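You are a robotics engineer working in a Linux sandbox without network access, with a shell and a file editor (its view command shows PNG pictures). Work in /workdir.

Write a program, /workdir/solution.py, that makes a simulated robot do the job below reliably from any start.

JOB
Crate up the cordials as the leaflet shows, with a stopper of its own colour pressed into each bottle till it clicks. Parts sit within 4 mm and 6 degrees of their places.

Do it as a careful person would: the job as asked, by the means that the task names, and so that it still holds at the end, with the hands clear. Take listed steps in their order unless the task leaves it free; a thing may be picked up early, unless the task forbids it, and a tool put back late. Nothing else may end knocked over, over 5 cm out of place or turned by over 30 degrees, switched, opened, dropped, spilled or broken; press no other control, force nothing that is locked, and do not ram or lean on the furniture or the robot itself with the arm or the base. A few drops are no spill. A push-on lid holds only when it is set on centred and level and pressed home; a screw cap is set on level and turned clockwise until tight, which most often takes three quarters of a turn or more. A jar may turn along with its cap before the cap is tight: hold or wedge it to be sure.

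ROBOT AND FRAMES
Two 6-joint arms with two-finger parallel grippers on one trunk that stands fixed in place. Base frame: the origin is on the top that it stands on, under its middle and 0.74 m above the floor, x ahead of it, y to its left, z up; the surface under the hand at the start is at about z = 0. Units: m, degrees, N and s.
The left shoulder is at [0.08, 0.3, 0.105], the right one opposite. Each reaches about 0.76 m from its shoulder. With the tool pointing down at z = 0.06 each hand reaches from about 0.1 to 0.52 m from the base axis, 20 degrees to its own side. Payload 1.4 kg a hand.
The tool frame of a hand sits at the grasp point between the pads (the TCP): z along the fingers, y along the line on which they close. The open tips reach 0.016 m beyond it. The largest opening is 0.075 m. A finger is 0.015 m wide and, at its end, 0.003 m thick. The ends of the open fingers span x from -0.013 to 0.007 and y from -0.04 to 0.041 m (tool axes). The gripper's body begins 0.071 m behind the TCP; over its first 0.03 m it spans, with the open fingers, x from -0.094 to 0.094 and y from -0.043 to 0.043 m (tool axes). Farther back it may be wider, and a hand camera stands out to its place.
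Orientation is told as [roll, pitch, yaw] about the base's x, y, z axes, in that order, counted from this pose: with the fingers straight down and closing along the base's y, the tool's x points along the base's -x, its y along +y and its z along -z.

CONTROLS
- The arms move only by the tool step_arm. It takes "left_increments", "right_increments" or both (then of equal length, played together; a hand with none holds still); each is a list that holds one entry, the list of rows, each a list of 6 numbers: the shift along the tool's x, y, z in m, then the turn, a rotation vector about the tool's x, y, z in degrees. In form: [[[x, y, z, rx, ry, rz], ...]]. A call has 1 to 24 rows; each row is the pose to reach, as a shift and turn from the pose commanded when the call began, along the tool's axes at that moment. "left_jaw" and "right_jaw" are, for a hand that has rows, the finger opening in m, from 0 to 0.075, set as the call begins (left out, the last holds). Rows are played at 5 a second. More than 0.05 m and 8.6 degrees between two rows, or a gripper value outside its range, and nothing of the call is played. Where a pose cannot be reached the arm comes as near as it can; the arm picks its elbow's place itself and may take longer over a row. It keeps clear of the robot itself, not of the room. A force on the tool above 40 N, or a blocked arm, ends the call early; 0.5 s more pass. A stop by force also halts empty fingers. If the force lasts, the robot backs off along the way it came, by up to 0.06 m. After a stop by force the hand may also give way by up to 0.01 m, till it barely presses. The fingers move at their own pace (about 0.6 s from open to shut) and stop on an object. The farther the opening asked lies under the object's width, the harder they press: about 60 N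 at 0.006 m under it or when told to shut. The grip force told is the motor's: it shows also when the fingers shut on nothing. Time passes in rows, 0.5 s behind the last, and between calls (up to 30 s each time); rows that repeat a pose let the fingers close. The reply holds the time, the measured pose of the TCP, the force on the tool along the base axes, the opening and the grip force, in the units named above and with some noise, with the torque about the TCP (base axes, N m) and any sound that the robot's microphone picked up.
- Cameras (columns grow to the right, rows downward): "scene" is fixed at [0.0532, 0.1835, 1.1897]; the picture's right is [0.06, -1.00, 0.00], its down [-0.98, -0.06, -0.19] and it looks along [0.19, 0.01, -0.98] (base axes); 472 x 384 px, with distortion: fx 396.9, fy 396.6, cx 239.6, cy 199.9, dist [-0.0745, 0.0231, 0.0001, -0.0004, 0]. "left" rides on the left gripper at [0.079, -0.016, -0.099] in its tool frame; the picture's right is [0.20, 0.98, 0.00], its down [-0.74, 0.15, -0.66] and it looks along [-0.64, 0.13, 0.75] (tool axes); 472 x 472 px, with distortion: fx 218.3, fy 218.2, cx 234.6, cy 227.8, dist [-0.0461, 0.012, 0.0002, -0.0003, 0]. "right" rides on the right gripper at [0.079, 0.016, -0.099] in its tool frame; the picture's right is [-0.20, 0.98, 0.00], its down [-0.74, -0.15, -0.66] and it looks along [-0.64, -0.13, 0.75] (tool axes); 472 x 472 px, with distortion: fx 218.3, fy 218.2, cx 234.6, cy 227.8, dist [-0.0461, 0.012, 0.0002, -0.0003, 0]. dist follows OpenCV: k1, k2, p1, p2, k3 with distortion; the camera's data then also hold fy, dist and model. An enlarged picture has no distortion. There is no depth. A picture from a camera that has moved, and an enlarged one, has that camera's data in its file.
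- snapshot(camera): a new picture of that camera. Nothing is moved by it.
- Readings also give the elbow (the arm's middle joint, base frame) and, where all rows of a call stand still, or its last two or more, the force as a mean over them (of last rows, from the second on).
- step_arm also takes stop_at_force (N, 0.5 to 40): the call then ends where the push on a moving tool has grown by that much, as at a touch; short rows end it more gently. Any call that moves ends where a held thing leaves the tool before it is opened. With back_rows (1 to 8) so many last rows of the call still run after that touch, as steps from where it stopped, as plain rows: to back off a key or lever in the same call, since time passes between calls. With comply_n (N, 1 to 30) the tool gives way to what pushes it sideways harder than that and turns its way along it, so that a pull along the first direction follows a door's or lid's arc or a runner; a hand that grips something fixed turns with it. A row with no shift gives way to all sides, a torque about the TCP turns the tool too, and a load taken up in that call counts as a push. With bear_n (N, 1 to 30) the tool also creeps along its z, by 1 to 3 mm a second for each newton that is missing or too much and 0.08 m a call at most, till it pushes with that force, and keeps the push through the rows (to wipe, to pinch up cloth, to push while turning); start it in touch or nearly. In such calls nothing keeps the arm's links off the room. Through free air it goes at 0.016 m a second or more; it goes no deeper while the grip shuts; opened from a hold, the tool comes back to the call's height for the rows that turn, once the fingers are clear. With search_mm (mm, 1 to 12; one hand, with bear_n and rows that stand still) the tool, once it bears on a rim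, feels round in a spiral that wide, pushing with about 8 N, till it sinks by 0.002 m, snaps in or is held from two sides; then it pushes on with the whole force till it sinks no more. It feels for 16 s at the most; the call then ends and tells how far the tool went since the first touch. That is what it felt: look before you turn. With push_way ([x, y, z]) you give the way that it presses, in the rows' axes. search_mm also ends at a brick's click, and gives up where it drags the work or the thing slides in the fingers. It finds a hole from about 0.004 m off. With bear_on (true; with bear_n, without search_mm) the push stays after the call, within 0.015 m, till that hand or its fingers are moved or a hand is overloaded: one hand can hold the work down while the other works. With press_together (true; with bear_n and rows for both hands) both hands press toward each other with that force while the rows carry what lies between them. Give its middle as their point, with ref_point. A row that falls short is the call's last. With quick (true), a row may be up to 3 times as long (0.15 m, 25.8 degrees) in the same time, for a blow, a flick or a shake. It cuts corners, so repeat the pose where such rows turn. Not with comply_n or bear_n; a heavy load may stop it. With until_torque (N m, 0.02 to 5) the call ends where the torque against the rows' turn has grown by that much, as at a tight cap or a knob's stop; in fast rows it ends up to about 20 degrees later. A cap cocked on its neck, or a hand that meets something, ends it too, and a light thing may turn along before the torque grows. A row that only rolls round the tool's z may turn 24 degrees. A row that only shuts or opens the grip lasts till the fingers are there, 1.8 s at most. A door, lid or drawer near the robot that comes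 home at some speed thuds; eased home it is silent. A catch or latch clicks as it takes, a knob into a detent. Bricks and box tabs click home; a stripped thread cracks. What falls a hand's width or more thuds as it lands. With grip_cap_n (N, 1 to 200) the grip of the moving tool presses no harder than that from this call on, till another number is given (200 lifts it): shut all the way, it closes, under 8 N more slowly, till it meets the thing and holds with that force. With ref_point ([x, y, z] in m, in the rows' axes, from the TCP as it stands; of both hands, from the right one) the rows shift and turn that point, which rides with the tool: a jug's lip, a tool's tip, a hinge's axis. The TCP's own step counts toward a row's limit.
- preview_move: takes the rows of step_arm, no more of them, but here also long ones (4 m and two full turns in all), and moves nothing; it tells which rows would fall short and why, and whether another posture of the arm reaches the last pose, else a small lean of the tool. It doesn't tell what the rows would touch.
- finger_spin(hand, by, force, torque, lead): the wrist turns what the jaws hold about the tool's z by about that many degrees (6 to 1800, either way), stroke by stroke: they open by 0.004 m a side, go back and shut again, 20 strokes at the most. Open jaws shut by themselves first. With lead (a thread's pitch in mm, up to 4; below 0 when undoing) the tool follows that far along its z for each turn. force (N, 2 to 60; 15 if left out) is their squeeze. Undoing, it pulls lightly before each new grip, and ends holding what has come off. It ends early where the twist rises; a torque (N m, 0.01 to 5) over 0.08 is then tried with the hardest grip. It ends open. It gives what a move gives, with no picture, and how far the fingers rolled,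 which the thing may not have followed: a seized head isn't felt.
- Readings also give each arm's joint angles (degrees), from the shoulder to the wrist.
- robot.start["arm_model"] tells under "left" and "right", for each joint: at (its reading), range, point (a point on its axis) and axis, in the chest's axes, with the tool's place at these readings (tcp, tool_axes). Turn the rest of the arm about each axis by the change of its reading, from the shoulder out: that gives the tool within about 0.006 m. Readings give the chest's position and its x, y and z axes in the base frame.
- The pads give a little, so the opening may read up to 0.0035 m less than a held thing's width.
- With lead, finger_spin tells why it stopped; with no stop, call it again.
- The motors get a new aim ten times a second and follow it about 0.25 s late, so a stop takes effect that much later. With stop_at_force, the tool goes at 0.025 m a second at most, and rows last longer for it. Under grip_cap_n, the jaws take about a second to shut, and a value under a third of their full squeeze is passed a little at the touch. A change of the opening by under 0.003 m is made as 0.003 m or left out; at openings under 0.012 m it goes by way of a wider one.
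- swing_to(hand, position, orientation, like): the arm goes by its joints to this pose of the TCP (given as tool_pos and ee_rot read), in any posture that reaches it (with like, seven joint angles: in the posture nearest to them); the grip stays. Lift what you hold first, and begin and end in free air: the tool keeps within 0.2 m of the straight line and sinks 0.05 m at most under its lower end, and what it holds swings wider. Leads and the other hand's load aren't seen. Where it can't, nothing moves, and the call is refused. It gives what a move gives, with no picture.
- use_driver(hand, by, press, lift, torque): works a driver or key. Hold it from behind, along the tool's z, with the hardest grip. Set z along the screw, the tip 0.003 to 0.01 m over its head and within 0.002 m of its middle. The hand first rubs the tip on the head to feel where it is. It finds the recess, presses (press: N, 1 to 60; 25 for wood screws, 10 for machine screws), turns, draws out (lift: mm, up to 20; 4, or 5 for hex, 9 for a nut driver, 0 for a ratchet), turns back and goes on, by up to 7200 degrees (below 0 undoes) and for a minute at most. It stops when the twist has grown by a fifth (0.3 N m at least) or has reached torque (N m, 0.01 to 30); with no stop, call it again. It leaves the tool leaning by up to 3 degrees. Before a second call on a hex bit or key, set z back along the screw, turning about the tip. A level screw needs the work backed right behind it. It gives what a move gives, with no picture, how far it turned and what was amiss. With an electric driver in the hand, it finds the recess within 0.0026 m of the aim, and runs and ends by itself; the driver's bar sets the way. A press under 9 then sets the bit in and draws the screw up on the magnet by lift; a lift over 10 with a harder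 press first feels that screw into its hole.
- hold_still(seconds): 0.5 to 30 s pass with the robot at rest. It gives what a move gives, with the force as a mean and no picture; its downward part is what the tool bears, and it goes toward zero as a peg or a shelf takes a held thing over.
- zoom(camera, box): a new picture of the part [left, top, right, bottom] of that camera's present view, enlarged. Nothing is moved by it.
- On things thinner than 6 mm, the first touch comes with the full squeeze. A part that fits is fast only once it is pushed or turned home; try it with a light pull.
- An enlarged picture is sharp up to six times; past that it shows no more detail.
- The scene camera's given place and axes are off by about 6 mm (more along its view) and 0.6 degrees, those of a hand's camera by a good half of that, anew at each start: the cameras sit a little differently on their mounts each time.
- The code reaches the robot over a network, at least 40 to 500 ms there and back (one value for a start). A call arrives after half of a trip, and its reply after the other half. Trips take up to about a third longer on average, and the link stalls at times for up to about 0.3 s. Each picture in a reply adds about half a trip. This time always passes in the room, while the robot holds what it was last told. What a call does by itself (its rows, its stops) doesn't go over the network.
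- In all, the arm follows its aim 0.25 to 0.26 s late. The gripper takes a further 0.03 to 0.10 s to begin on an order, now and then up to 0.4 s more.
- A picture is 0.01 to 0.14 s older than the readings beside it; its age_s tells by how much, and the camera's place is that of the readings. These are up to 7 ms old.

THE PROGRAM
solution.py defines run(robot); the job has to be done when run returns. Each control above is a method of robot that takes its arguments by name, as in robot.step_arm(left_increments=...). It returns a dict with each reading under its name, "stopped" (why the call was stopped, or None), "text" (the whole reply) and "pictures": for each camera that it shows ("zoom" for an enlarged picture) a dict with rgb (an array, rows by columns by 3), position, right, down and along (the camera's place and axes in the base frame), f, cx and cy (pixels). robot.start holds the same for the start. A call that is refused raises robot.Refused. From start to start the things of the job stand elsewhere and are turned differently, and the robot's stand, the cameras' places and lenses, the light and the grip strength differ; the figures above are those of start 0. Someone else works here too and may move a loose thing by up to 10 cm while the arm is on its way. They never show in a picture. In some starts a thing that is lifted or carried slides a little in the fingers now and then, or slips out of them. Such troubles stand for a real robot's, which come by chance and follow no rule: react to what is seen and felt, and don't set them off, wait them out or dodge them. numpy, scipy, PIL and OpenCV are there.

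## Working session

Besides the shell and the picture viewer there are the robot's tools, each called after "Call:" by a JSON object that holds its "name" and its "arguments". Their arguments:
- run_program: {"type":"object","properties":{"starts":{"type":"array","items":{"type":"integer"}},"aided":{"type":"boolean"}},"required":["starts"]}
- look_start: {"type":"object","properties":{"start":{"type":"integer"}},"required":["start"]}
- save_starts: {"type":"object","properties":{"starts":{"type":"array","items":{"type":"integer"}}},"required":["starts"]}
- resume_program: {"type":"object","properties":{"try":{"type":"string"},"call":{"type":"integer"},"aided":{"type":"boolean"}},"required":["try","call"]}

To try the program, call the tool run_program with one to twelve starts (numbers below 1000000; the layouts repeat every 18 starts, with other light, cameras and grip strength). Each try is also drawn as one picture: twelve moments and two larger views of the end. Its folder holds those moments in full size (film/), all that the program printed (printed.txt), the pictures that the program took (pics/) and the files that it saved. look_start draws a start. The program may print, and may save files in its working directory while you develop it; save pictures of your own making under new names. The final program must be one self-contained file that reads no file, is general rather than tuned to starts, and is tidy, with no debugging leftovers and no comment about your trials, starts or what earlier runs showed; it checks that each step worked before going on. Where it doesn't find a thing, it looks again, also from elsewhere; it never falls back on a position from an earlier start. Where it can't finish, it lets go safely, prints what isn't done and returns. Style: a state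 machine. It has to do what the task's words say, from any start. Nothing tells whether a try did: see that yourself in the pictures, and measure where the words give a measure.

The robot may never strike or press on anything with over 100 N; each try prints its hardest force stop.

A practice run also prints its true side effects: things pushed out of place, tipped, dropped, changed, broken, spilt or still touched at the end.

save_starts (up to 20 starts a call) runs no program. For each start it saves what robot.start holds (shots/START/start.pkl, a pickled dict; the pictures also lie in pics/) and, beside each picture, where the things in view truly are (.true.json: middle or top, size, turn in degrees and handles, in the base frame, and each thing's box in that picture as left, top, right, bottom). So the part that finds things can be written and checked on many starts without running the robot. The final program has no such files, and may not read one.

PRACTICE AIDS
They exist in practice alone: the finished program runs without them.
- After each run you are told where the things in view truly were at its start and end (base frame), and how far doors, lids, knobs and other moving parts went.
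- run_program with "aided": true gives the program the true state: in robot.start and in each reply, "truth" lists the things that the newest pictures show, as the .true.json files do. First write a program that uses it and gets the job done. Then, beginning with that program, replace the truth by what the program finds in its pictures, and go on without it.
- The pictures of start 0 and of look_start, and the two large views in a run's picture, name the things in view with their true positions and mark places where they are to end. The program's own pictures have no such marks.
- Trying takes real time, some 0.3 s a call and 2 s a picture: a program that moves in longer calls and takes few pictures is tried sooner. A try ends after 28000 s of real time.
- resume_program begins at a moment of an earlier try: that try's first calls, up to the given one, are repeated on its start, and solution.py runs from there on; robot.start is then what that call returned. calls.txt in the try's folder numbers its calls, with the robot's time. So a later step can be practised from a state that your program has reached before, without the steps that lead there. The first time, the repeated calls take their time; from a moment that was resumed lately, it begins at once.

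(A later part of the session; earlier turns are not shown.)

```bash
cd /workdir; cat src/look.py
```

```text
from survey import *

# ---------------------------------------------------------------- getting about and looking

HOME = np.radians([0, -15, -25, -15, 0, 0])
ABOVE_BOTTLES, ABOVE_ALL = 0.2, 0.29


def sample_points(thing):
    """A few points spread over a thing's outside."""
    corners = np.concatenate([solid.corners for solid in thing.shape.solids])
    return apply(thing.pose, corners[::max(len(corners) // 12, 1)])


def trust_in(thing, fits):
    """The trust in each sample of a thing and of what rides on it (of all things, for None) in some fits."""
    outlines = [outline for fit in fits for part, outline in fit.items() if thing is None or part.rides_on(thing)]
    return np.concatenate([outline.trust for outline in outlines] + [[0]])


def merit_of(trust):
    return (trust - 0.25).sum()


def clearly_better(trust, other):
    return merit_of(trust) > max(1.2 * merit_of(other), 0) + 3


def misfits(thing, fits, least):
    """Whether much of a thing is in sight, and yet its edges are not where they should be."""
    trust = trust_in(thing, fits)
    return len(trust) > 40 and trust.mean() < least


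class Pilot:
    """Takes the arms from place to place through free air."""

    def __init__(self, rig):
        self.rig = rig

    def space(self, arm, floor=0.0, robot_balls=None):
        things = [thing for thing in self.rig.known() if not (arm.load and thing.rides_on(arm.load))]
        robot_balls = np.r_[self.rig.stand_balls(), self.rig.other(arm).balls()] if robot_balls is None else robot_balls
        return Space(arm, things, robot_balls, self.rig.walls(), floor)

    def ascent(self, arm, q, height):
        """Postures from q straight up, the tool leaning out as far as it must, till the hand is above a height."""
        space, T, path, extra = self.space(arm), forward(arm.foot.value, q), [q], 0.0
        while (arm_balls(link_frames(space.foot, path[-1]), arm.on_tool())[BASE_COUNT:] @ [0, 0, 1, -1]).min() < height:
            T, leans = lifted(T, 0.02), extra + np.arange(0, 14) * DEG
            Q = space.solve(pose(T[:3, 3]) @ turn(2, q[0]) @ turn(1, -leans) @ turn(2, -q[0]) @ pose(R=T[:3, :3]))
            if np.isnan(Q).all():
                break
            k = np.isnan(Q[:, 0]).argmin()
            extra = leans[k]
            path.append(Q[k])

    def rise(self, arm):
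        """Lifts a hand clear of all that may stand on the table, before any of it is known."""
        path = self.ascent(arm, arm.joints, ABOVE_ALL)
        if len(path) > 1:
            arm.follow(path, 0.02)

    def overhead(self, arm, q):
        """A posture over q that is clear of the bottles, as far as there is room."""
        path = self.ascent(arm, q, ABOVE_BOTTLES)
        room = self.space(arm).clearance(path, arm.on_tool())
        return path[np.flatnonzero(room >= min(room[0], 0.02))[-1]]

    def parked(self, arm, swivel):
        """A free posture with the hand high up, swung outward by about this angle."""
        Q = HOME + np.outer(swivel + np.radians([0, 20, -20, 40, -40, 60]), np.eye(6)[0] * SIDE[arm.hand])
        return Q[np.minimum(self.space(arm).clearance(Q, arm.on_tool()), 0.026).argmax()]

    def route(self, arm, q, jaw=None, floor=0.0):
        upright = arm.load.place.value[:3, :3] @ arm.load.pose[2, :3] if arm.load and self.keeps_level(arm, q) else None
        for margin, effort in ((0.025, 60), (0.014, 300), (0.009, 700))[:2 if floor else 3]:
            router = Router(self.space(arm, floor), arm.on_tool(jaw or 0.0), self.rig.rng, upright, margin)
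            path = router.route(arm.joints, q, effort)
            if path is not None:
                return path
            upright = upright if arm.load and arm.load.kind == "bottle" else None
        return None

    @staticmethod
    def keeps_level(arm, q):
        """Whether what the arm holds is to stay as it is against the vertical."""
        return forward(arm.foot.value, q)[2, :3] @ arm.pose[2, :3] > np.cos(12 * DEG)

    def go(self, arm, q, jaw=None):
        """Takes an arm to a posture. The other one steps aside where it bars the way."""
        path, other = self.route(arm, q, jaw), self.rig.other(arm)
        if path is None and other.load is None:
            aside = self.route(other, self.parked(other, 50 * DEG))
            if aside is not None:
                other.follow(aside)
                path = self.route(arm, q, jaw)
        if path is None:
            raise Trouble(f"the {arm.hand} arm finds no free way")
        arm.follow(path, 0.025 if arm.load else 0.04, jaw)
        if arm.distance_to(forward(arm.foot.value, q)) > 0.02:
            arm.regain()
            raise Trouble(f"the {arm.hand} arm has not arrived")

    def climb(self, arm):
        """Takes an empty hand straight up over the bottles, as far as there is room."""
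        path = self.ascent(arm, arm.joints, ABOVE_BOTTLES)
        room = self.space(arm).clearance(path, arm.on_tool())
        path = path[:(room < min(room[0], 0.008) - 0.001).argmax() or None]
        if len(path) > 1:
            arm.follow(path, 0.04)

    def fly(self, arm, q, jaw=None):
        self.climb(arm)
        self.go(arm, q, jaw)


class Lookout:
    """Puts the cameras where they see what matters, and holds the belief against their pictures."""
    ENOUGH_FIXES = 5  # a fix is a picture from a hand that fits the known things, and so tells the errors of its arm

    def __init__(self, rig, pilot, survey):
        self.rig, self.pilot, self.survey = rig, pilot, survey
        self.fixes = dict.fromkeys(HANDS, 0)

    def high_postures(self, arm, floor, count, robot_balls=None):
        """Free postures at random."""
        Q = self.rig.rng.uniform([-115, -60, -55, -100, -50, -80], [115, 70, 45, -8, 50, 80], (count, 6)) * DEG
        Q[:, 0] = Q[:, 0] * 0.85 - 15 * DEG * SIDE[arm.hand]
        Q[:, 3] = np.clip(self.rig.rng.uniform(-75, 25, count) * DEG - Q[:, 1] - Q[:, 2], -120 * DEG, -8 * DEG)
        space = self.pilot.space(arm, floor, robot_balls)
        return Q[(space.slack(Q) > 0) & (space.clearance(Q, hand_balls(arm.hand, OPEN)) >= space.NEAR)]

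    def shade(self, arm, Q, X):
        """For each posture: which points the arm would hide from the scene camera."""
        balls = arm_balls(link_frames(arm.foot.value, Q), PALM_BALLS[::3] + [0, 0, 0, 0.025])
        return np.array([behind_balls(self.rig.scene.value[:3, 3], X, b) for b in balls])

    def sight(self, arm, Q, X, balls):
        """For each posture: how near its camera would see each point, as one over the distance."""
        lens = self.rig.lenses[arm.hand]
        own = moved_balls(inv(arm.mount.value), finger_balls(OPEN)[::2] * [1, 1, 1, 1.5])
        cameras, seen = forward(arm.foot.value, Q) @ arm.mount.value, []
        for C, Y in zip(cameras, apply(inv(cameras), X)):
            ok = (Y[:, 2] > 0.12) & lens.shows(lens.project(Y), 25)
            if ok.any():
                ok[ok] = ~behind_balls(np.zeros(3), Y[ok], own) & ~behind_balls(C[:3, 3], X[ok], balls)
            seen.append(ok / np.maximum(norm(Y), 0.25))
        return np.array(seen)

    def uncover(self, arm):
        """Moves an arm to where it hides the least from the scene camera."""
        grid = np.meshgrid(range(-120, 121, 15), (-45, -30, -15, 0), (-40, -20, 0, 20))
        swivel, shoulder, elbow = (angles.ravel() * DEG for angles in grid)
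        Q = np.c_[swivel, shoulder, elbow, np.clip(-60 * DEG - shoulder - elbow, -2, -0.15), np.zeros((len(swivel), 2))]
        Q = Q[self.pilot.space(arm, ABOVE_ALL - 0.02).clearance(Q, arm.on_tool()) > 0.025]
        if len(Q):
            hides = self.shade(arm, Q, TABLE_POINTS) @ self.survey.chances / self.survey.chances.sum()
            best = Q[np.argsort(hides + 0.01 * travel(Q - arm.joints))[:4]]
            routes = (self.pilot.route(arm, q, floor=self.floor) for q in best)
            path = next((path for path in routes if path is not None), None)
            if path is not None:
                arm.follow(path, 0.04)

    @property
    def floor(self):
        """The height over which no thing can be in the way that has not been found."""
        return (ABOVE_BOTTLES if self.survey.leaflet.found else ABOVE_ALL - 0.02) - 0.02

    def tour(self, arm, count):
        """Looks at the table from postures that are unlike each other, which also tells the errors of the arm."""
        rig, survey = self.rig, self.survey
        Q = self.high_postures(arm, self.floor + 0.02, 4000)
        apart, balls = np.full(len(Q), 1.0), rig.other(arm).balls()
        for _ in range(count if len(Q) else 0):
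            things = [thing for thing in rig.known() if thing.kind not in ("leaflet", "rack")]
            X, weights = [thing.middle for thing in things], [1 + 4 * (t.root in survey.unproven) for t in things]
            if survey.sought():
                X += list(TABLE_POINTS[rig.rng.choice(len(TABLE_POINTS), 30, p=survey.chances / survey.chances.sum())])
                weights += [0.5 if self.fixes[arm.hand] < 3 else 2] * 30
            worth = self.sight(arm, Q, np.array(X), balls) @ weights
            k = np.argmax(np.sqrt(worth / (worth.max() + 1e-9)) * apart - 0.05 * travel(Q - arm.joints))
            apart = np.minimum(apart, norm((Q - Q[k]) * [0.8, 0.8, 0.8, 0.8, 1, 0.7]))
            path = self.pilot.route(arm, Q[k], floor=self.floor)
            if path is not None:
                arm.follow(path, 0.04)
                paints = self.watch(rig.picture(arm.hand), arm.hand)
                if paints and survey.sought():
                    survey.search(paints)

    def hunt(self):
        """Looks for all that is missing, with the scene camera and with those of the free hands."""
        survey, arms = self.survey, [arm for arm in self.rig.arms.values() if not arm.load]
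        missing = survey.missing()
        for attempt in range(5):
            if attempt == 3:
                survey.lower_the_bar()
            for step in (self.pilot.climb, self.uncover):
                for arm in arms:
                    step(arm)
            survey.search(self.watch(survey.whole_scene(), "scene"))
            for arm in arms:
                calibrated = self.fixes[arm.hand] >= self.ENOUGH_FIXES
                if not calibrated or survey.sought() or survey.unproven and attempt:
                    self.tour(arm, 3 if calibrated else 7)
            for thing in survey.loose():
                if thing.found and thing in missing and survey.likenesses(thing):
                    self.check(thing)
                if thing.flavour and thing in survey.unproven and attempt == 1:
                    survey.lose(thing)
            missing, doubted = survey.missing(), survey.sought() or survey.unproven.intersection(survey.loose())
            if not missing and min(self.fixes.values()) >= self.ENOUGH_FIXES and (attempt or not doubted):
                return

    def stand_by(self, arm, busy, X, also):
        """Posts an arm clear of the other one's busy postures, with its camera on the points X."""
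        other, stand = self.rig.other(arm), self.rig.stand_balls()
        balls = arm_balls(link_frames(other.foot.value, busy), PALM_BALLS[::3] + [0, 0, 0, 0.025])
        Q = self.high_postures(arm, ABOVE_BOTTLES - 0.02, 2500, stand)
        if self.pilot.space(arm, ABOVE_BOTTLES - 0.04, stand).clearance(arm.joints[None], arm.on_tool())[0] > 0.015:
            Q = np.r_[[arm.joints], Q]
        if not len(Q):
            raise Trouble(f"the {arm.hand} arm finds no room")
        own = arm_balls(link_frames(arm.foot.value, Q), hand_balls(arm.hand, OPEN)[::4])[:, FIXED_COUNT:]
        gaps = np.min([ball_gaps(own, posed).min(1) for posed in balls], 0) + 0.015 * (travel(Q - arm.joints) < 0.001)
        Q = Q[gaps >= min(0.075, gaps.max() - 0.008)]
        rays = unit(X.mean(0) - (forward(arm.foot.value, Q) @ arm.mount.value)[:, :3, 3])
        across = norm(np.cross(rays, unit(X.mean(0) - self.rig.scene.value[:3, 3])))
        worth = np.sqrt(self.sight(arm, Q, X, balls[-1]).mean(1) / 3) * (0.4 + 0.6 * across) * (rays[:, 2] < -0.2)
        Q, worth = Q[worth >= np.sort(worth)[-80:][0]], worth[worth >= np.sort(worth)[-80:][0]]
        worth -= self.shade(arm, Q, X).mean(1) + 0.3 * self.shade(arm, Q, also).mean(1)
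        q = Q[np.argmax(worth + 0.15 * (travel(Q - arm.joints) < 0.001))]
        if travel(q - arm.joints) > 0.001:
            self.pilot.fly(arm, q, OPEN)

    def verdict(self, thing, outlines, paints):
        """Whether a view bears a thing's pose out (1), gainsays it (-1) or can't tell (0)."""
        def judged(value, low, high):
            return int(value > high) - int(value < low)

        parts, votes = [thing] if thing.flavour else self.survey.family(thing), 0
        for part in parts:
            if part.flavour:
                seen, match = paints.agreement(part, self.rig.known(), self.rig.balls())
                samples = len(outlines[part].edge) if part in outlines else 0
                edges = np.clip(3 * (outlines[part].support - 0.3), -0.4, 0.6) if samples > 25 else 0
                if seen > 0.25:
                    votes += judged(match + edges, -0.2, 0.2)
                elif part is thing and samples > 40:
                    votes += judged(edges, -0.35, 0.1)
        wood = np.concatenate([outlines[part].trust for part in parts if part in outlines and not part.flavour] + [[]])
        return int(np.sign(votes + (2 * judged(wood.mean(), 0.3, 0.45) if len(wood) > 15 else 0)))

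    def watch(self, view, camera):
        """Holds the loose things against a wide view. Returns its paints, unless the camera could not be placed."""
        rig, survey, saved = self.rig, self.survey, self.rig.belief.save()
        outlines, paints = rig.fit(view), Paints(view, rig)
        verdicts = {thing: self.verdict(thing, outlines, paints) for thing in survey.loose() if thing.found}
        if camera in HANDS and sum(verdicts.values()) < (2 if self.fixes[camera] < 3 else 0):
            rig.belief.restore(saved)
            paints = None
            if self.fixes[camera] < self.ENOUGH_FIXES:
                return None
        elif camera in HANDS:
            self.fixes[camera] += 1
            survey.prove([thing for thing, verdict in verdicts.items() if verdict > 0], view)
        for thing, verdict in verdicts.items():
            if verdict < 0 and not survey.often_lost(thing):
                self.check(thing)
        return paints

    def check(self, thing):
        """Takes a closer look at a loose thing, and loses it where that does not bear it out."""
        verdicts = self.look([thing], [name for name in CAMERAS if self.fixes.get(name, 1)], thorough=True)[thing]
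        if min(verdicts, default=0) < 0 and sum(verdicts) < (thing in self.survey.unproven):
            self.survey.lose(thing)

    def all_in_place(self, cameras):
        """Whether the loose things still are where they were."""
        missing = len(self.survey.missing())
        for name in cameras:
            self.watch(self.rig.picture(name), name)
        return len(self.survey.missing()) == missing

    def close_views(self, things, cameras, X):
        """Enlarged views of the points X, from those cameras that would show any of the things."""
        rig, views = self.rig, []
        parts = [part for thing in things for part in self.survey.family(thing)]
        for name in cameras:
            lens = rig.lenses[name]
            ahead = X[apply(inv(lens.camera()[0]), X)[:, 2] > 0.03]
            shown = [len(Outline(lens, part, rig.known(), rig.balls()).edge) for part in parts]
            if len(ahead) and max(shown, default=0) >= 6:
                views.append(rig.picture_of(name, (ahead[:, None] + corners(*[(-0.014, 0.014)] * 3)).reshape(-1, 3)))
        return views

    def better_pose(self, thing, views, fits, thorough):
        """A pose, beyond the doubt that there was, which the views bear out clearly better; or None."""
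        trust = trust_in(thing, fits)
        guesses = [(T, 0.3) for T in self.survey.likenesses(thing)] if thorough else []
        held = thing.bearer in self.rig.arms.values()
        if held and thing.kind == "stopper" and len(views) > 1 and trust.mean() < 0.68:
            guesses += [(T, 0.2) for T in self.survey.depths(thing)]
        if held and trust.mean() < (0.5 if thing.flavour else 0.66):
            guesses += [(thing.pose, scale) for scale in (1, 1.5, 2, 3)]
            guesses += [(T, 1) for T in self.survey.slides(thing) if trust.mean() < 0.35]
        elif trust.mean() < 0.6:
            guesses += [(thing.pose, 1)]
        trials = [self.survey.trial(thing, T, scale, views) for T, scale in guesses]
        best, T = max(trials, key=lambda trial: merit_of(trial[0]), default=(trust, None))
        return T if clearly_better(best, trust) else None

    def refined_fits(self, things, views, thorough):
        """Fits the belief to some views, and tries other poses for the things that do not fit well."""
        rig = self.rig
        saved, fits = rig.belief.save(), [rig.fit(view) for view in views]
        for thing in things:
            T = self.better_pose(thing, views, fits, thorough)
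            if T is not None:
                fitted, T = rig.belief.save(), inv(thing.bearer.pose) @ T if thing.bearer else T
                rig.belief.restore(saved)
                self.survey.suppose(thing, thing.bearer.pose @ T if thing.bearer else T, 0.5)
                supposed, refits = rig.belief.save(), [rig.fit(view) for view in views]
                if merit_of(trust_in(thing, refits)) > merit_of(trust_in(thing, fits)):
                    saved, fits = supposed, refits
                else:
                    rig.belief.restore(fitted)
        return fits

    def look(self, things, cameras, X=None, thorough=False, strict=False):
        """Fits the belief to enlarged pictures of some things. Returns the verdicts on each and on what bears it.

        In a strict look it is not enough that the first thing is about there: its edges have to fit, too, or else
        nothing is learnt from the pictures.
        """
        rig, X = self.rig, np.concatenate([sample_points(thing) for thing in things]) if X is None else X
        views, first = self.close_views(things, cameras, X), things[0]
        things = list(dict.fromkeys([thing.root for thing in things] + things))
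        for thing in things:
            thing.loosen(0.15)
        saved, fits = rig.belief.save(), self.refined_fits(things, views, thorough)
        if any(misfits(thing, fits, 0.42) for thing in things):  # an arm may be farther off than was thought
            fitted = rig.belief.save()
            rig.belief.restore(saved)
            for arm in rig.arms.values():
                arm.wobble.loosen(10 * arm.WOBBLE)
            refits = self.refined_fits(things, views, thorough)
            if clearly_better(trust_in(None, refits), trust_in(None, fits)):
                fits = refits
            else:
                rig.belief.restore(fitted)
        if strict and misfits(first, fits, 0.3):
            rig.belief.restore(saved)
            return {thing: [-1] * (thing is first) for thing in things}
        paints = [Paints(view, rig) for view in views]
        return {thing: [self.verdict(thing, *shown) for shown in zip(fits, paints)] for thing in things}
```

```bash
cd /workdir; cat src/survey.py
```

```text
from rig import *

# ---------------------------------------------------------------- finding things in a view

TABLE = np.array([[0.0, 0.8], [-0.72, 0.72]])
TABLE_POINTS = corners(np.arange(0.06, 0.77, 0.03), np.arange(-0.66, 0.67, 0.03), [0.0])


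def stitched(tiles):
    """One view from enlarged parts of the same camera's picture."""
    focal = tiles[0].focal[0]
    low = np.min([-tile.centre * focal / tile.focal for tile in tiles], 0)
    high = np.max([(tile.size - 1 - tile.centre) * focal / tile.focal for tile in tiles], 0)
    width, height = (high - low).astype(int)
    rgb = np.zeros((height, width, 3), np.uint8)
    for tile in tiles:
        scale = focal / tile.focal[0]
        shift = np.c_[scale * np.eye(2), -tile.centre * scale - low]
        cv2.warpAffine(tile.rgb, shift, (width, height), rgb, cv2.INTER_LINEAR, cv2.BORDER_TRANSPARENT)
    return View({"rgb": rgb, "f": focal, "cx": -low[0], "cy": -low[1]}, tiles[0].camera)


class Cover:
    """The pixels of a view that show neither the robot nor a thing that was struck out."""

    def __init__(self, view, balls):
        self.view, self.open = view, view.rgb.any(2).astype(np.uint8)
        Y = apply(self.back, balls[:, :3])
        for uv, y, radius in zip(view.project(Y), Y, balls[:, 3]):
            if y[2] > max(radius, 0.4 * norm(y)):
                size = view.focal[0] * (radius + 0.004) * norm(y) / y[2] ** 2
                cv2.circle(self.open, (int(uv[0]), int(uv[1])), int(size), 0, -1)

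    @property
    def back(self):
        """From the base frame to the camera's, as that is believed to stand by now."""
        return inv(self.view.camera()[0])

    def strike(self, thing, grown=0.004):
        for solid in thing.shape.solids:
            Y = apply(self.back @ thing.pose, solid.corners + grown * unit(solid.corners - solid.corners.mean(0)))
            Y = Y[Y[:, 2] > 0.02]
            if len(Y) > 2:
                uv = np.clip(self.view.project(Y), -5000, 5000).astype(np.int32)
                cv2.fillConvexPoly(self.open, cv2.convexHull(uv), 0)

    def at(self, image, uv):
        u, v = np.moveaxis(np.clip(uv + 0.5, 0, self.view.size - 1).astype(int), -1, 0)
        return image[v, u]

    def sample(self, image, uv):
        """Values of an image at the pixels uv; zero where these are covered or outside."""
        return self.at(image, uv) * self.at(self.open, uv) * self.view.shows(uv)


class Paints(Cover):
    """Finds bottles and stoppers by their colours, which are told against that of the table's wood."""

    def __init__(self, view, rig):
        super().__init__(view, rig.balls())
        log = cv2.GaussianBlur(np.log(view.rgb.astype(np.float32) + 10), (0, 0), 0.8)
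        Y = apply(self.back, TABLE_POINTS)
        uv = view.project(Y[Y[:, 2] > 0.05])
        uv = uv[self.sample(self.open, uv) > 0].astype(int)
        wood = np.r_[rig.woods.get(view.camera, np.zeros((0, 3))), log[uv[:, 1], uv[:, 0]]][:6000]
        rig.woods[view.camera] = wood
        red, green, blue = np.moveaxis(log - np.float32(np.median(wood if len(wood) else log[0], 0)), -1, 0)
        yellow = (green - blue) - 1.3 * (red - green)
        reddish = np.minimum(-yellow - 0.42, red - green) + 0.35 * np.maximum(red, 0)
        dark, purple = -0.53 - red + 0.7 * (blue - green), blue - 1.7 * red - 0.6
        white = np.minimum(np.minimum(blue - red - 0.22, red + 0.7), 0.35 - np.abs(yellow))
        tests = {"apple bottle": [yellow - 0.3], "apple stopper": [yellow - 0.3],
                 "plum bottle": [reddish, dark], "plum stopper": [reddish, dark, purple + 0.1],
                 "rhubarb bottle": [reddish, 0.12 - dark], "white": [white],
                 "rhubarb stopper": [reddish, np.maximum(0.12 - dark, 0), 0.1 - purple]}
        self.maps = {name: np.clip(np.maximum(np.min(values, 0), np.minimum(white, 0)) / 0.1, -1, 1)
                     for name, values in tests.items()}

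    def judge(self, thing, poses):
        """For each pose: the area of the thing's paint that the view bears out, and the area that should show."""
        patches, M = thing.shape.patches, self.back @ poses
        Y = apply(M, patches[:, :3])
        normals = patches[:, 3:6] @ np.swapaxes(M[:, :3, :3], 1, 2)
        areas = np.maximum(-(normals * unit(Y)).sum(-1), 0) * (Y[..., 2] > 0.03) + 1e-12
        uv, colour, whole = self.view.project(Y), self.maps[thing.name], areas.sum(1)
        values = np.where(patches[:, 6] > 0, self.sample(self.maps["white"], uv), self.sample(colour, uv))
        middle = np.einsum("np,npi->ni", areas, uv) / whole[:, None]
        scatter = np.einsum("np,npi,npj->nij", areas / whole[:, None], uv - middle[:, None], uv - middle[:, None])
        ring = circle(3.2, 0, np.arange(12) * np.pi / 6)[:, :2]
        halo = middle[:, None] + ring @ np.swapaxes(np.linalg.cholesky(scatter + 0.1 * np.eye(2)), 1, 2)
        spill = np.maximum(2 * self.sample(colour, halo), self.sample(self.maps["white"], halo) / 2).clip(0).mean(1)
        return (areas * values).sum(1) - spill * whole, whole

    def agreement(self, thing, things, balls):
        """The share of a thing's paint that is in sight, and how far that part matches, from -1 to 1."""
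        patches, eye = thing.shape.patches, inv(self.back)[:3, 3]
        X = apply(thing.pose, patches[:, :3])
        normals = patches[:, 3:6] @ thing.pose[:3, :3].T
        areas = np.maximum((normals * unit(eye - X)).sum(1), 0)
        uv = self.view.project(apply(self.back, X))
        others = [other for other in things if other is not thing]
        seen = areas * ~hidden(eye, X, others, balls) * self.view.clear(apply(self.back, X))
        values = np.where(patches[:, 6] > 0, *(self.at(self.maps[paint], uv) for paint in ("white", thing.name)))
        lit = seen * (0.4 + np.maximum(normals[:, 2], 0))
        return seen.sum() / areas.sum(), lit @ values / (lit.sum() + 1e-12)

    def search(self, thing, rest, rng):
        """The best pose for a thing that rests in this way, with the two areas for it."""
        v, u = np.nonzero((self.maps[thing.name] > 0.5) & (self.open > 0))
        count, lying = 900, rest[2, 2] ** 2 < 0.99
        if len(u) < 12:
            return None
        pick, eye = rng.integers(len(u), size=count), inv(self.back)[:3, 3]
        rays, yaws = self.view.rays(np.c_[u[pick], v[pick]]), rng.uniform(-np.pi, np.pi, count) * lying
        points = apply(rest, rng.choice(thing.shape.patches[thing.shape.patches[:, 6] == 0, :3], count))
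        points = (turn(2, yaws)[:, :3, :3] @ points[..., None])[..., 0]
        places = eye + rays * ((points[:, 2] - eye[2]) / np.minimum(rays[:, 2], -1e-3))[:, None] - points
        tries = np.c_[places[:, :2], yaws]
        for size in thing.shape.radius * np.array([0.3, 0.15, 0.08, 0.04, 0]):
            tries = tries[((tries[:, :2] > TABLE[:, 0]) & (tries[:, :2] < TABLE[:, 1])).all(1)]
            if not len(tries):
                return None
            shown, whole = self.judge(thing, flat_pose(*tries.T) @ rest)
            order = np.argsort(-shown)[:25]
            best, areas = tries[order], (shown[order[0]], whole[order[0]])
            noise = rng.normal(size=(200, 3)) * size * [1, 1, 2 * lying / thing.shape.radius]
            tries = np.r_[best, best[(len(best) * rng.random(200) ** 2).astype(int)] + noise]
        return (flat_pose(*best[0]) @ rest, *areas)


class Marks:
    """Finds a wooden thing or the leaflet by its level edges, on a map of the table for each height."""
    CELL, BINS, BORDER = 0.003, 24, 0.276

    def __init__(self, paints):
        self.paints, self.view, self.levels, self.channels = paints, paints.view, {}, {}
        self.axes = [np.arange(low - self.BORDER + 1.75 * self.CELL, high + self.BORDER + 0.01, 4 * self.CELL)
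                     for low, high in TABLE]

    def pixels(self, z):
        """Where each place of a map of half cells lies in the view, and whether it can be seen."""
        Y = apply(self.paints.back, np.stack(np.broadcast_arrays(self.axes[0][:, None], self.axes[1], z), -1))
        uv = np.where(Y[..., 2:] > 0.05, self.view.project(Y), -1e4).astype(np.float32)
        uv = cv2.resize(uv, None, fx=8, fy=8)
        return uv, cv2.erode(cv2.remap(self.paints.open, uv, None, cv2.INTER_NEAREST), np.ones((5, 5)))

    def level(self, z, change):
        if (z, change) not in self.levels:
            uv, seen = self.pixels(z)
            image = cv2.remap(self.view.log @ np.float32(change), uv, None, cv2.INTER_LINEAR)
            image = cv2.GaussianBlur(image, (0, 0), 0.7) - cv2.GaussianBlur(image, (0, 0), 3)
            self.levels[z, change] = (*np.gradient(image), seen)
        return self.levels[z, change]

    def spots(self, z):
        """How well each place shows paper or, at the table's height, bare wood."""
        if z not in self.channels:
            uv, seen = self.pixels(z)
            white = cv2.blur(cv2.remap(self.paints.maps["white"], uv, None, cv2.INTER_NEAREST), (13, 13))
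            merit = np.clip(white + 0.7 if z else 0.3 - white, 0, 1)
            self.channels[z] = np.where(seen, merit, np.float32(0.3))[::2, ::2].copy()
        return self.channels[z]

    def channel(self, z, change, way):
        """How well each place shows an edge that faces this way."""
        if not any(change):
            return np.maximum(*(self.channel(z, tuple(LIGHTER), (way + k) % self.BINS) for k in (0, self.BINS // 2)))
        if (z, change, way) not in self.channels:
            (gx, gy, seen), angle = self.level(z, change), 2 * np.pi * way / self.BINS
            c, s = np.float32([np.cos(angle), np.sin(angle)])
            slope = np.maximum(gx * c + gy * s - 1.5 * np.abs(gy * c - gx * s), 0)
            merit = np.where(seen, cv2.dilate(slope / (slope + 0.03), np.ones((3, 3))), np.float32(0.2))
            self.channels[z, change, way] = merit[::2, ::2].copy()
        return self.channels[z, change, way]

    def search(self, marks, most_yaw, count=4):
        """The best few poses for a set of edge samples."""
        found, pad = [], round(self.BORDER / self.CELL)
        rows, columns = ((TABLE[:, 1] - TABLE[:, 0]) / self.CELL).astype(int) - 1
        step = 0.006 / norm(marks[:, :2]).max()
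        for yaw in np.arange(-most_yaw, most_yaw, step):
            T, total = turn(2, yaw), np.zeros((rows, columns), np.float32)
            cells = np.round(apply(T, marks[:, :3])[:, :2] / self.CELL).astype(int) + pad
            across = apply(T, np.where(marks[:, 9:].any(1)[:, None], marks[:, 6:9], np.cross(UP, marks[:, 3:6])))
            ways = np.round(np.arctan2(across[:, 1], across[:, 0]) * self.BINS / 2 / np.pi).astype(int) % self.BINS
            for (i, j), way, mark in zip(cells, ways, marks):
                z = round(mark[2], 3)
                merit = self.channel(z, tuple(mark[9:]), way) if mark[3:6].any() else self.spots(z)
                total += merit[i:i + rows, j:j + columns]
            cell = np.unravel_index(total.argmax(), total.shape)
            found.append((total[cell] / len(marks), flat_pose(*(TABLE[:, 0] + self.CELL * np.array(cell)), yaw)))
        best = []
        for merit, T in sorted(found, key=lambda entry: -entry[0]):
            if merit > 0.6 and all(np.abs(T - other).max() > 0.2 or norm((T - other)[:3, 3]) > 0.02 for other in best):
                best.append(T)
        return best[:count]


class Survey:
    """The things of the job, and the search for those whose places are not known."""

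    def __init__(self, rig):
        self.rig, belief = rig, rig.belief
        self.furniture = [Thing(belief, shape.__name__.lower(), shape()) for shape in (Leaflet, Crate, Rack, Block)]
        self.leaflet, self.crate, self.rack, self.block = self.furniture
        self.dividers = [Thing(belief, "long divider", Divider(0.171, (-Crate.row, Crate.row), True))]
        self.dividers += [Thing(belief, "short divider", Divider(0.112, (0,), False)) for _ in range(2)]
        for divider, y in zip(self.dividers, (Rack.pitch, 0, -Rack.pitch)):
            divider.put(pose((0, y, Rack.floor)), spread([0.002, 0.0005, 0.0002], np.radians([1, 0.1, 0.3])), self.rack)
        self.bottles = [Thing(belief, "bottle", Bottle(flavour), flavour) for flavour in HUES for _ in range(2)]
        self.stoppers = [Thing(belief, "stopper", Stopper(flavour), flavour) for flavour in HUES for _ in range(2)]
        rig.things = self.furniture + self.dividers + self.bottles + self.stoppers
        self.chances = np.exp(-norm(TABLE_POINTS - [0.35, 0, 0]) ** 4 / 0.6 ** 4)
        self.unproven, self.refuted, self.losses = set(), [], []
        self.least_trust, self.rack_lead = 0.65, 0.0

    def loose(self):
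        """The things that the job still needs and that stand on the table by themselves."""
        racked = any(divider.bearer is self.rack for divider in self.dividers)
        things = [self.crate] + [self.rack] * racked + self.bottles + self.stoppers
        return [thing for thing in things if thing.bearer is None]

    def missing(self):
        return [thing for thing in self.loose() if not thing.found]

    def sought(self):
        """What is missing, and the furniture that is only to be kept clear of and has not been seen."""
        return self.missing() + [thing for thing in (self.leaflet, self.block) if not thing.found]

    def lower_the_bar(self):
        """From now on weaker guesses count, and those that were refuted count again."""
        self.refuted, self.least_trust = [], 0.5

    def lose(self, thing):
        """Gives up the belief in a thing's pose. It is likeliest to be found near where it was."""
        self.chances += np.exp(-norm(TABLE_POINTS - thing.middle * [1, 1, 0]) ** 2 / 0.15 ** 2) + 0.05
        self.refuted += [(thing.name, thing.middle)] * (thing in self.unproven)
        self.losses.append((thing.name, thing.middle))
        self.unproven.discard(thing)
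        thing.put(thing.pose, 0)
        thing.found = False

    def often_lost(self, thing):
        """Whether a thing was more than once lost from where it is, only to be found there again."""
        return sum(name == thing.name and norm(place - thing.middle) < 0.025 for name, place in self.losses) > 1

    def family(self, thing):
        """A thing and all that rides on it."""
        return [other for other in self.rig.things if other.found and other.rides_on(thing)]

    def whole_scene(self):
        """The scene camera's view of the table, put together from enlarged parts."""
        lens = self.rig.lenses["scene"]
        middles = [lens.size * (u, v) for u in (0.2, 0.5, 0.8) for v in (0.2, 0.5, 0.8)]
        uv = lens.pixels(TABLE_POINTS)
        return stitched([self.rig.picture("scene", middle, 0.2 * lens.size[0]) for middle in middles
                         if (np.abs(uv - middle) < 0.17 * lens.size).all(1).any()])

    @staticmethod
    def suppose(thing, T, scale):
        """Takes a thing to be at a pose, with so much of the usual doubt."""
        thing.put(T, spread([0, 0, 0.0001], np.radians([0.05, 0.05, 0])), thing.bearer)
        thing.loosen(scale)

    @staticmethod
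    def tie_to_camera(thing, view):
        """A thing that is known from one view alone is off along with its camera, the more so the flatter the ray."""
        (C, jacobian), about = view.camera(), pose(thing.middle)
        ray, follow = thing.middle - C[:3, 3], np.diag([1, 1, 1, 0, 0, 1.0])
        follow[:3, :3] -= np.outer(ray, UP) / ray[2]
        thing.place.tie(adjoint(inv(thing.pose) @ about) @ follow @ adjoint(inv(about)) @ jacobian)
        along = inv(thing.pose) @ about @ turn(2, np.arctan2(ray[1], ray[0]))
        thing.place.loosen(spread([0.002 * norm(ray[:2]) / ray[2], 0, 0], 0), along)

    def trial(self, thing, T, scale, views):
        """Fits a guess to some views and takes it back. Returns the trust in each sample, and the fitted pose."""
        saved, found = self.rig.belief.save(), thing.found
        self.suppose(thing, T, scale)
        if not found:
            self.tie_to_camera(thing, views[0])
        parts = [part for part in self.family(thing) if part is not self.rack or not found]
        trust = [outline.trust for view in views for outline in self.rig.fit(view, parts).values()]
        T, thing.found = thing.pose, found
        self.rig.belief.restore(saved)
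        return np.concatenate(trust + [[0]]), T

    @staticmethod
    def likenesses(thing):
        """Other poses in which a thing on the table would look much the same from afar."""
        shape, T = thing.shape, thing.pose
        if thing.kind == "rack":
            return [T @ turn(2, np.pi)]
        if thing.bearer or thing.kind != "stopper" and T[2, 2] > 0.9:
            return []
        if thing.kind == "bottle":
            return [pose(apply(T, UP * 0.0695)) @ turn(2, np.pi) @ pose(-apply(T, UP * 0.0695)) @ T]
        head, yaws = UP * 0.022, np.arctan2(T[1, 2], T[0, 2]) + np.arange(12) * np.pi / 6
        poses = [turn(2, yaw) @ rest for rest in shape.rests for yaw in (yaws if abs(rest[2, 2]) < 0.9 else [0])]
        return [pose((apply(T, head) - apply(M, head)) * [1, 1, 0]) @ M for M in poses]

    @staticmethod
    def slides(thing):
        """Poses of a held thing after it has slid down between the pads."""
        across = thing.bearer.pose[:3, 1]
        aside = np.cross(across, UP)
        return [pose(np.cross(across, aside) * down + aside * side) @ thing.pose
                for down in (0.009, 0.018, 0.027) for side in (-0.01, 0, 0.01)]

    @staticmethod
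    def depths(thing):
        """Poses of a held thing that look much the same to the camera of the hand that holds it."""
        ray = unit(thing.middle - thing.bearer.camera()[0][:3, 3])
        return [pose(ray * depth) @ thing.pose for depth in np.linspace(-0.0125, 0.0125, 10)]

    def accept(self, thing, T, view):
        """Takes a guess from a view, till other views bear it out or gainsay it. A large thing corrects the camera."""
        self.suppose(thing, T, thing.shape.guess_doubt)
        self.tie_to_camera(thing, view)
        if thing in self.furniture:
            self.rig.fit(view, self.family(thing))
        self.unproven.add(thing)

    def weigh_rack(self, view):
        """Adds a view's say on which way round the rack stands, and turns it round when the other way has the lead."""
        rack = self.rack
        (trust, _), (other, T) = (self.trial(rack, T, 0.3, [view]) for T in [rack.pose] + self.likenesses(rack))
        self.rack_lead += (trust - 0.45).sum() - (other - 0.45).sum()
        if self.rack_lead < 0:
            self.rack_lead *= -1
            self.accept(rack, T, view)

    def prove(self, things, view):
        """Takes note that a view from a hand bears these things out."""
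        if self.rack in self.unproven.intersection(things):
            self.weigh_rack(view)
        self.unproven -= {thing for thing in things if thing is not self.rack or self.rack_lead > 40}

    def vacant(self, thing, T):
        """Whether nothing known stands where the thing's middle would be, and it was not lost from just there."""
        middle = apply(T, UP * thing.shape.height / 2)[None]
        if any(name == thing.name and norm(place - middle[0]) < 0.012 for name, place in self.refuted):
            return False
        return all(other.shape.distance(apply(inv(other.pose), middle))[0] > 0 and norm(other.middle - middle[0]) > 0.02
                   for other in self.rig.known() if other is not thing)

    def find_furniture(self, thing, paints):
        edges = thing.shape.marks(0.02)
        for divider in self.dividers:
            if divider.bearer is thing:
                M = divider.place.value
                edges += [np.c_[apply(M, e[:, :3]), e[:, 3:6] @ M[:3, :3].T, e[:, 6:9] @ M[:3, :3].T, e[:, 9:]]
                          for e in divider.shape.marks(0.015)[::2]]
        edges = np.concatenate(edges)
        edges[:, 2] = np.round(edges[:, 2] / 0.002) * 0.002
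        guesses = [T for T in Marks(paints).search(edges, thing.shape.most_yaw) if self.vacant(thing, T)]
        trials = [(self.trial(thing, T, thing.shape.guess_doubt, [paints.view])[0], T) for T in guesses]
        trials = [(trust.sum(), T) for trust, T in trials if trust.sum() > 25 and trust.mean() > self.least_trust]
        if trials:
            self.accept(thing, max(trials, key=lambda trial: trial[0])[1], paints.view)
            if thing is self.rack:
                self.rack_lead = 0.0
                self.weigh_rack(paints.view)

    def guesses(self, thing, paints):
        """Poses in which the thing may rest, each with how much its paint and its edges speak for it."""
        for T, shown, whole in filter(None, [paints.search(thing, rest, self.rig.rng) for rest in thing.shape.rests]):
            if shown > 0.25 * whole and self.vacant(thing, T):
                fallen, (trust, T) = T[2, 2] < 0.9, self.trial(thing, T, thing.shape.guess_doubt, [paints.view])
                likeness = np.clip(shown / whole + 3 * trust.mean() - 1.3 - 0.3 * fallen, 0, 0.5)
                yield shown * (1 - 0.15 * fallen) * likeness, T

    def find_painted(self, things, paints):
        """Finds missing bottles or stoppers, the most telling first."""
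        best = {}
        while True:
            wanted = {thing.flavour: thing for thing in things if not thing.found}
            for flavour in sorted(wanted.keys() - best.keys()):
                guesses = self.guesses(wanted[flavour], paints)
                best[flavour] = max(guesses, key=lambda guess: guess[0], default=(0, None))
            flavour = max(wanted, key=lambda name: best[name][0], default=None)
            if flavour is None or not best[flavour][0]:
                return
            thing, T = wanted[flavour], best.pop(flavour)[1]
            if self.vacant(thing, T):
                self.accept(thing, T, paints.view)
                paints.strike(thing)

    def search(self, paints):
        """Looks for all that is missing in a view."""
        for thing in self.furniture:
            if thing in self.sought():
                self.find_furniture(thing, paints)
        for thing in self.rig.known():
            if thing.flavour or thing is self.leaflet:
                paints.strike(thing)
        for things in (self.bottles, self.stoppers):
            self.find_painted(things, paints)
        Y = apply(paints.back, TABLE_POINTS)
        seen = (Y[:, 2] > 0.05) & (paints.sample(paints.open, paints.view.project(Y)) > 0)
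        self.chances[seen] *= 0.4
```

```bash
cd /workdir; grep -n "STATE\|TROUBLE" runs/029_start100/log.txt | head -40; cat lg; cat tmp/t61.py | head -40
```

```text
182: 171  365s TROUBLE the long divider does not go into its place
200: 175  370s TROUBLE the long divider is not seen in the fingers
214: 179  378s TROUBLE the long divider is not seen in the fingers
293: 235  493s TROUBLE the long divider does not go into its place
330: 245  503s TROUBLE the long divider is far off its target
855: 711 1381s TROUBLE the left arm has not arrived
#!/bin/bash
# lg run a b
awk -v a=$2 -v b=$3 '$1>=a&&$1<=b' runs/$1/log.txt | cut -c1-5,12-170 | sed 's/  */ /g'
import glob,re,collections
st=collections.defaultdict(list)
for f in sorted(glob.glob('runs/02[1259]_start*/log.txt')):
    name=None; n=None
    for l in open(f):
        w=l.split()
        if len(w)>3 and w[2]=='APPROACH': name=' '.join(w[3:5]) if w[4]=='divider' else w[4] if w[4] in('bottle','stopper') else w[3]
        if len(w)==3 and w[2]=='LOWER': n=0
        elif n is not None and w[2]=='glide': n+=1
        elif n is not None and w[2] in('RELEASE','PRESS','TROUBLE'): st[name].append((n,w[2]=='TROUBLE',f.split('/')[1][:12])); n=None
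for k,v in st.items():
    ns=sorted(x[0] for x in v); print(k,len(v),'median',ns[len(ns)//2],'p90',ns[int(len(ns)*.9)],'worst',[(x[0],x[2][4:])+('T',)*x[1] for x in sorted(v)[-9:]])
```

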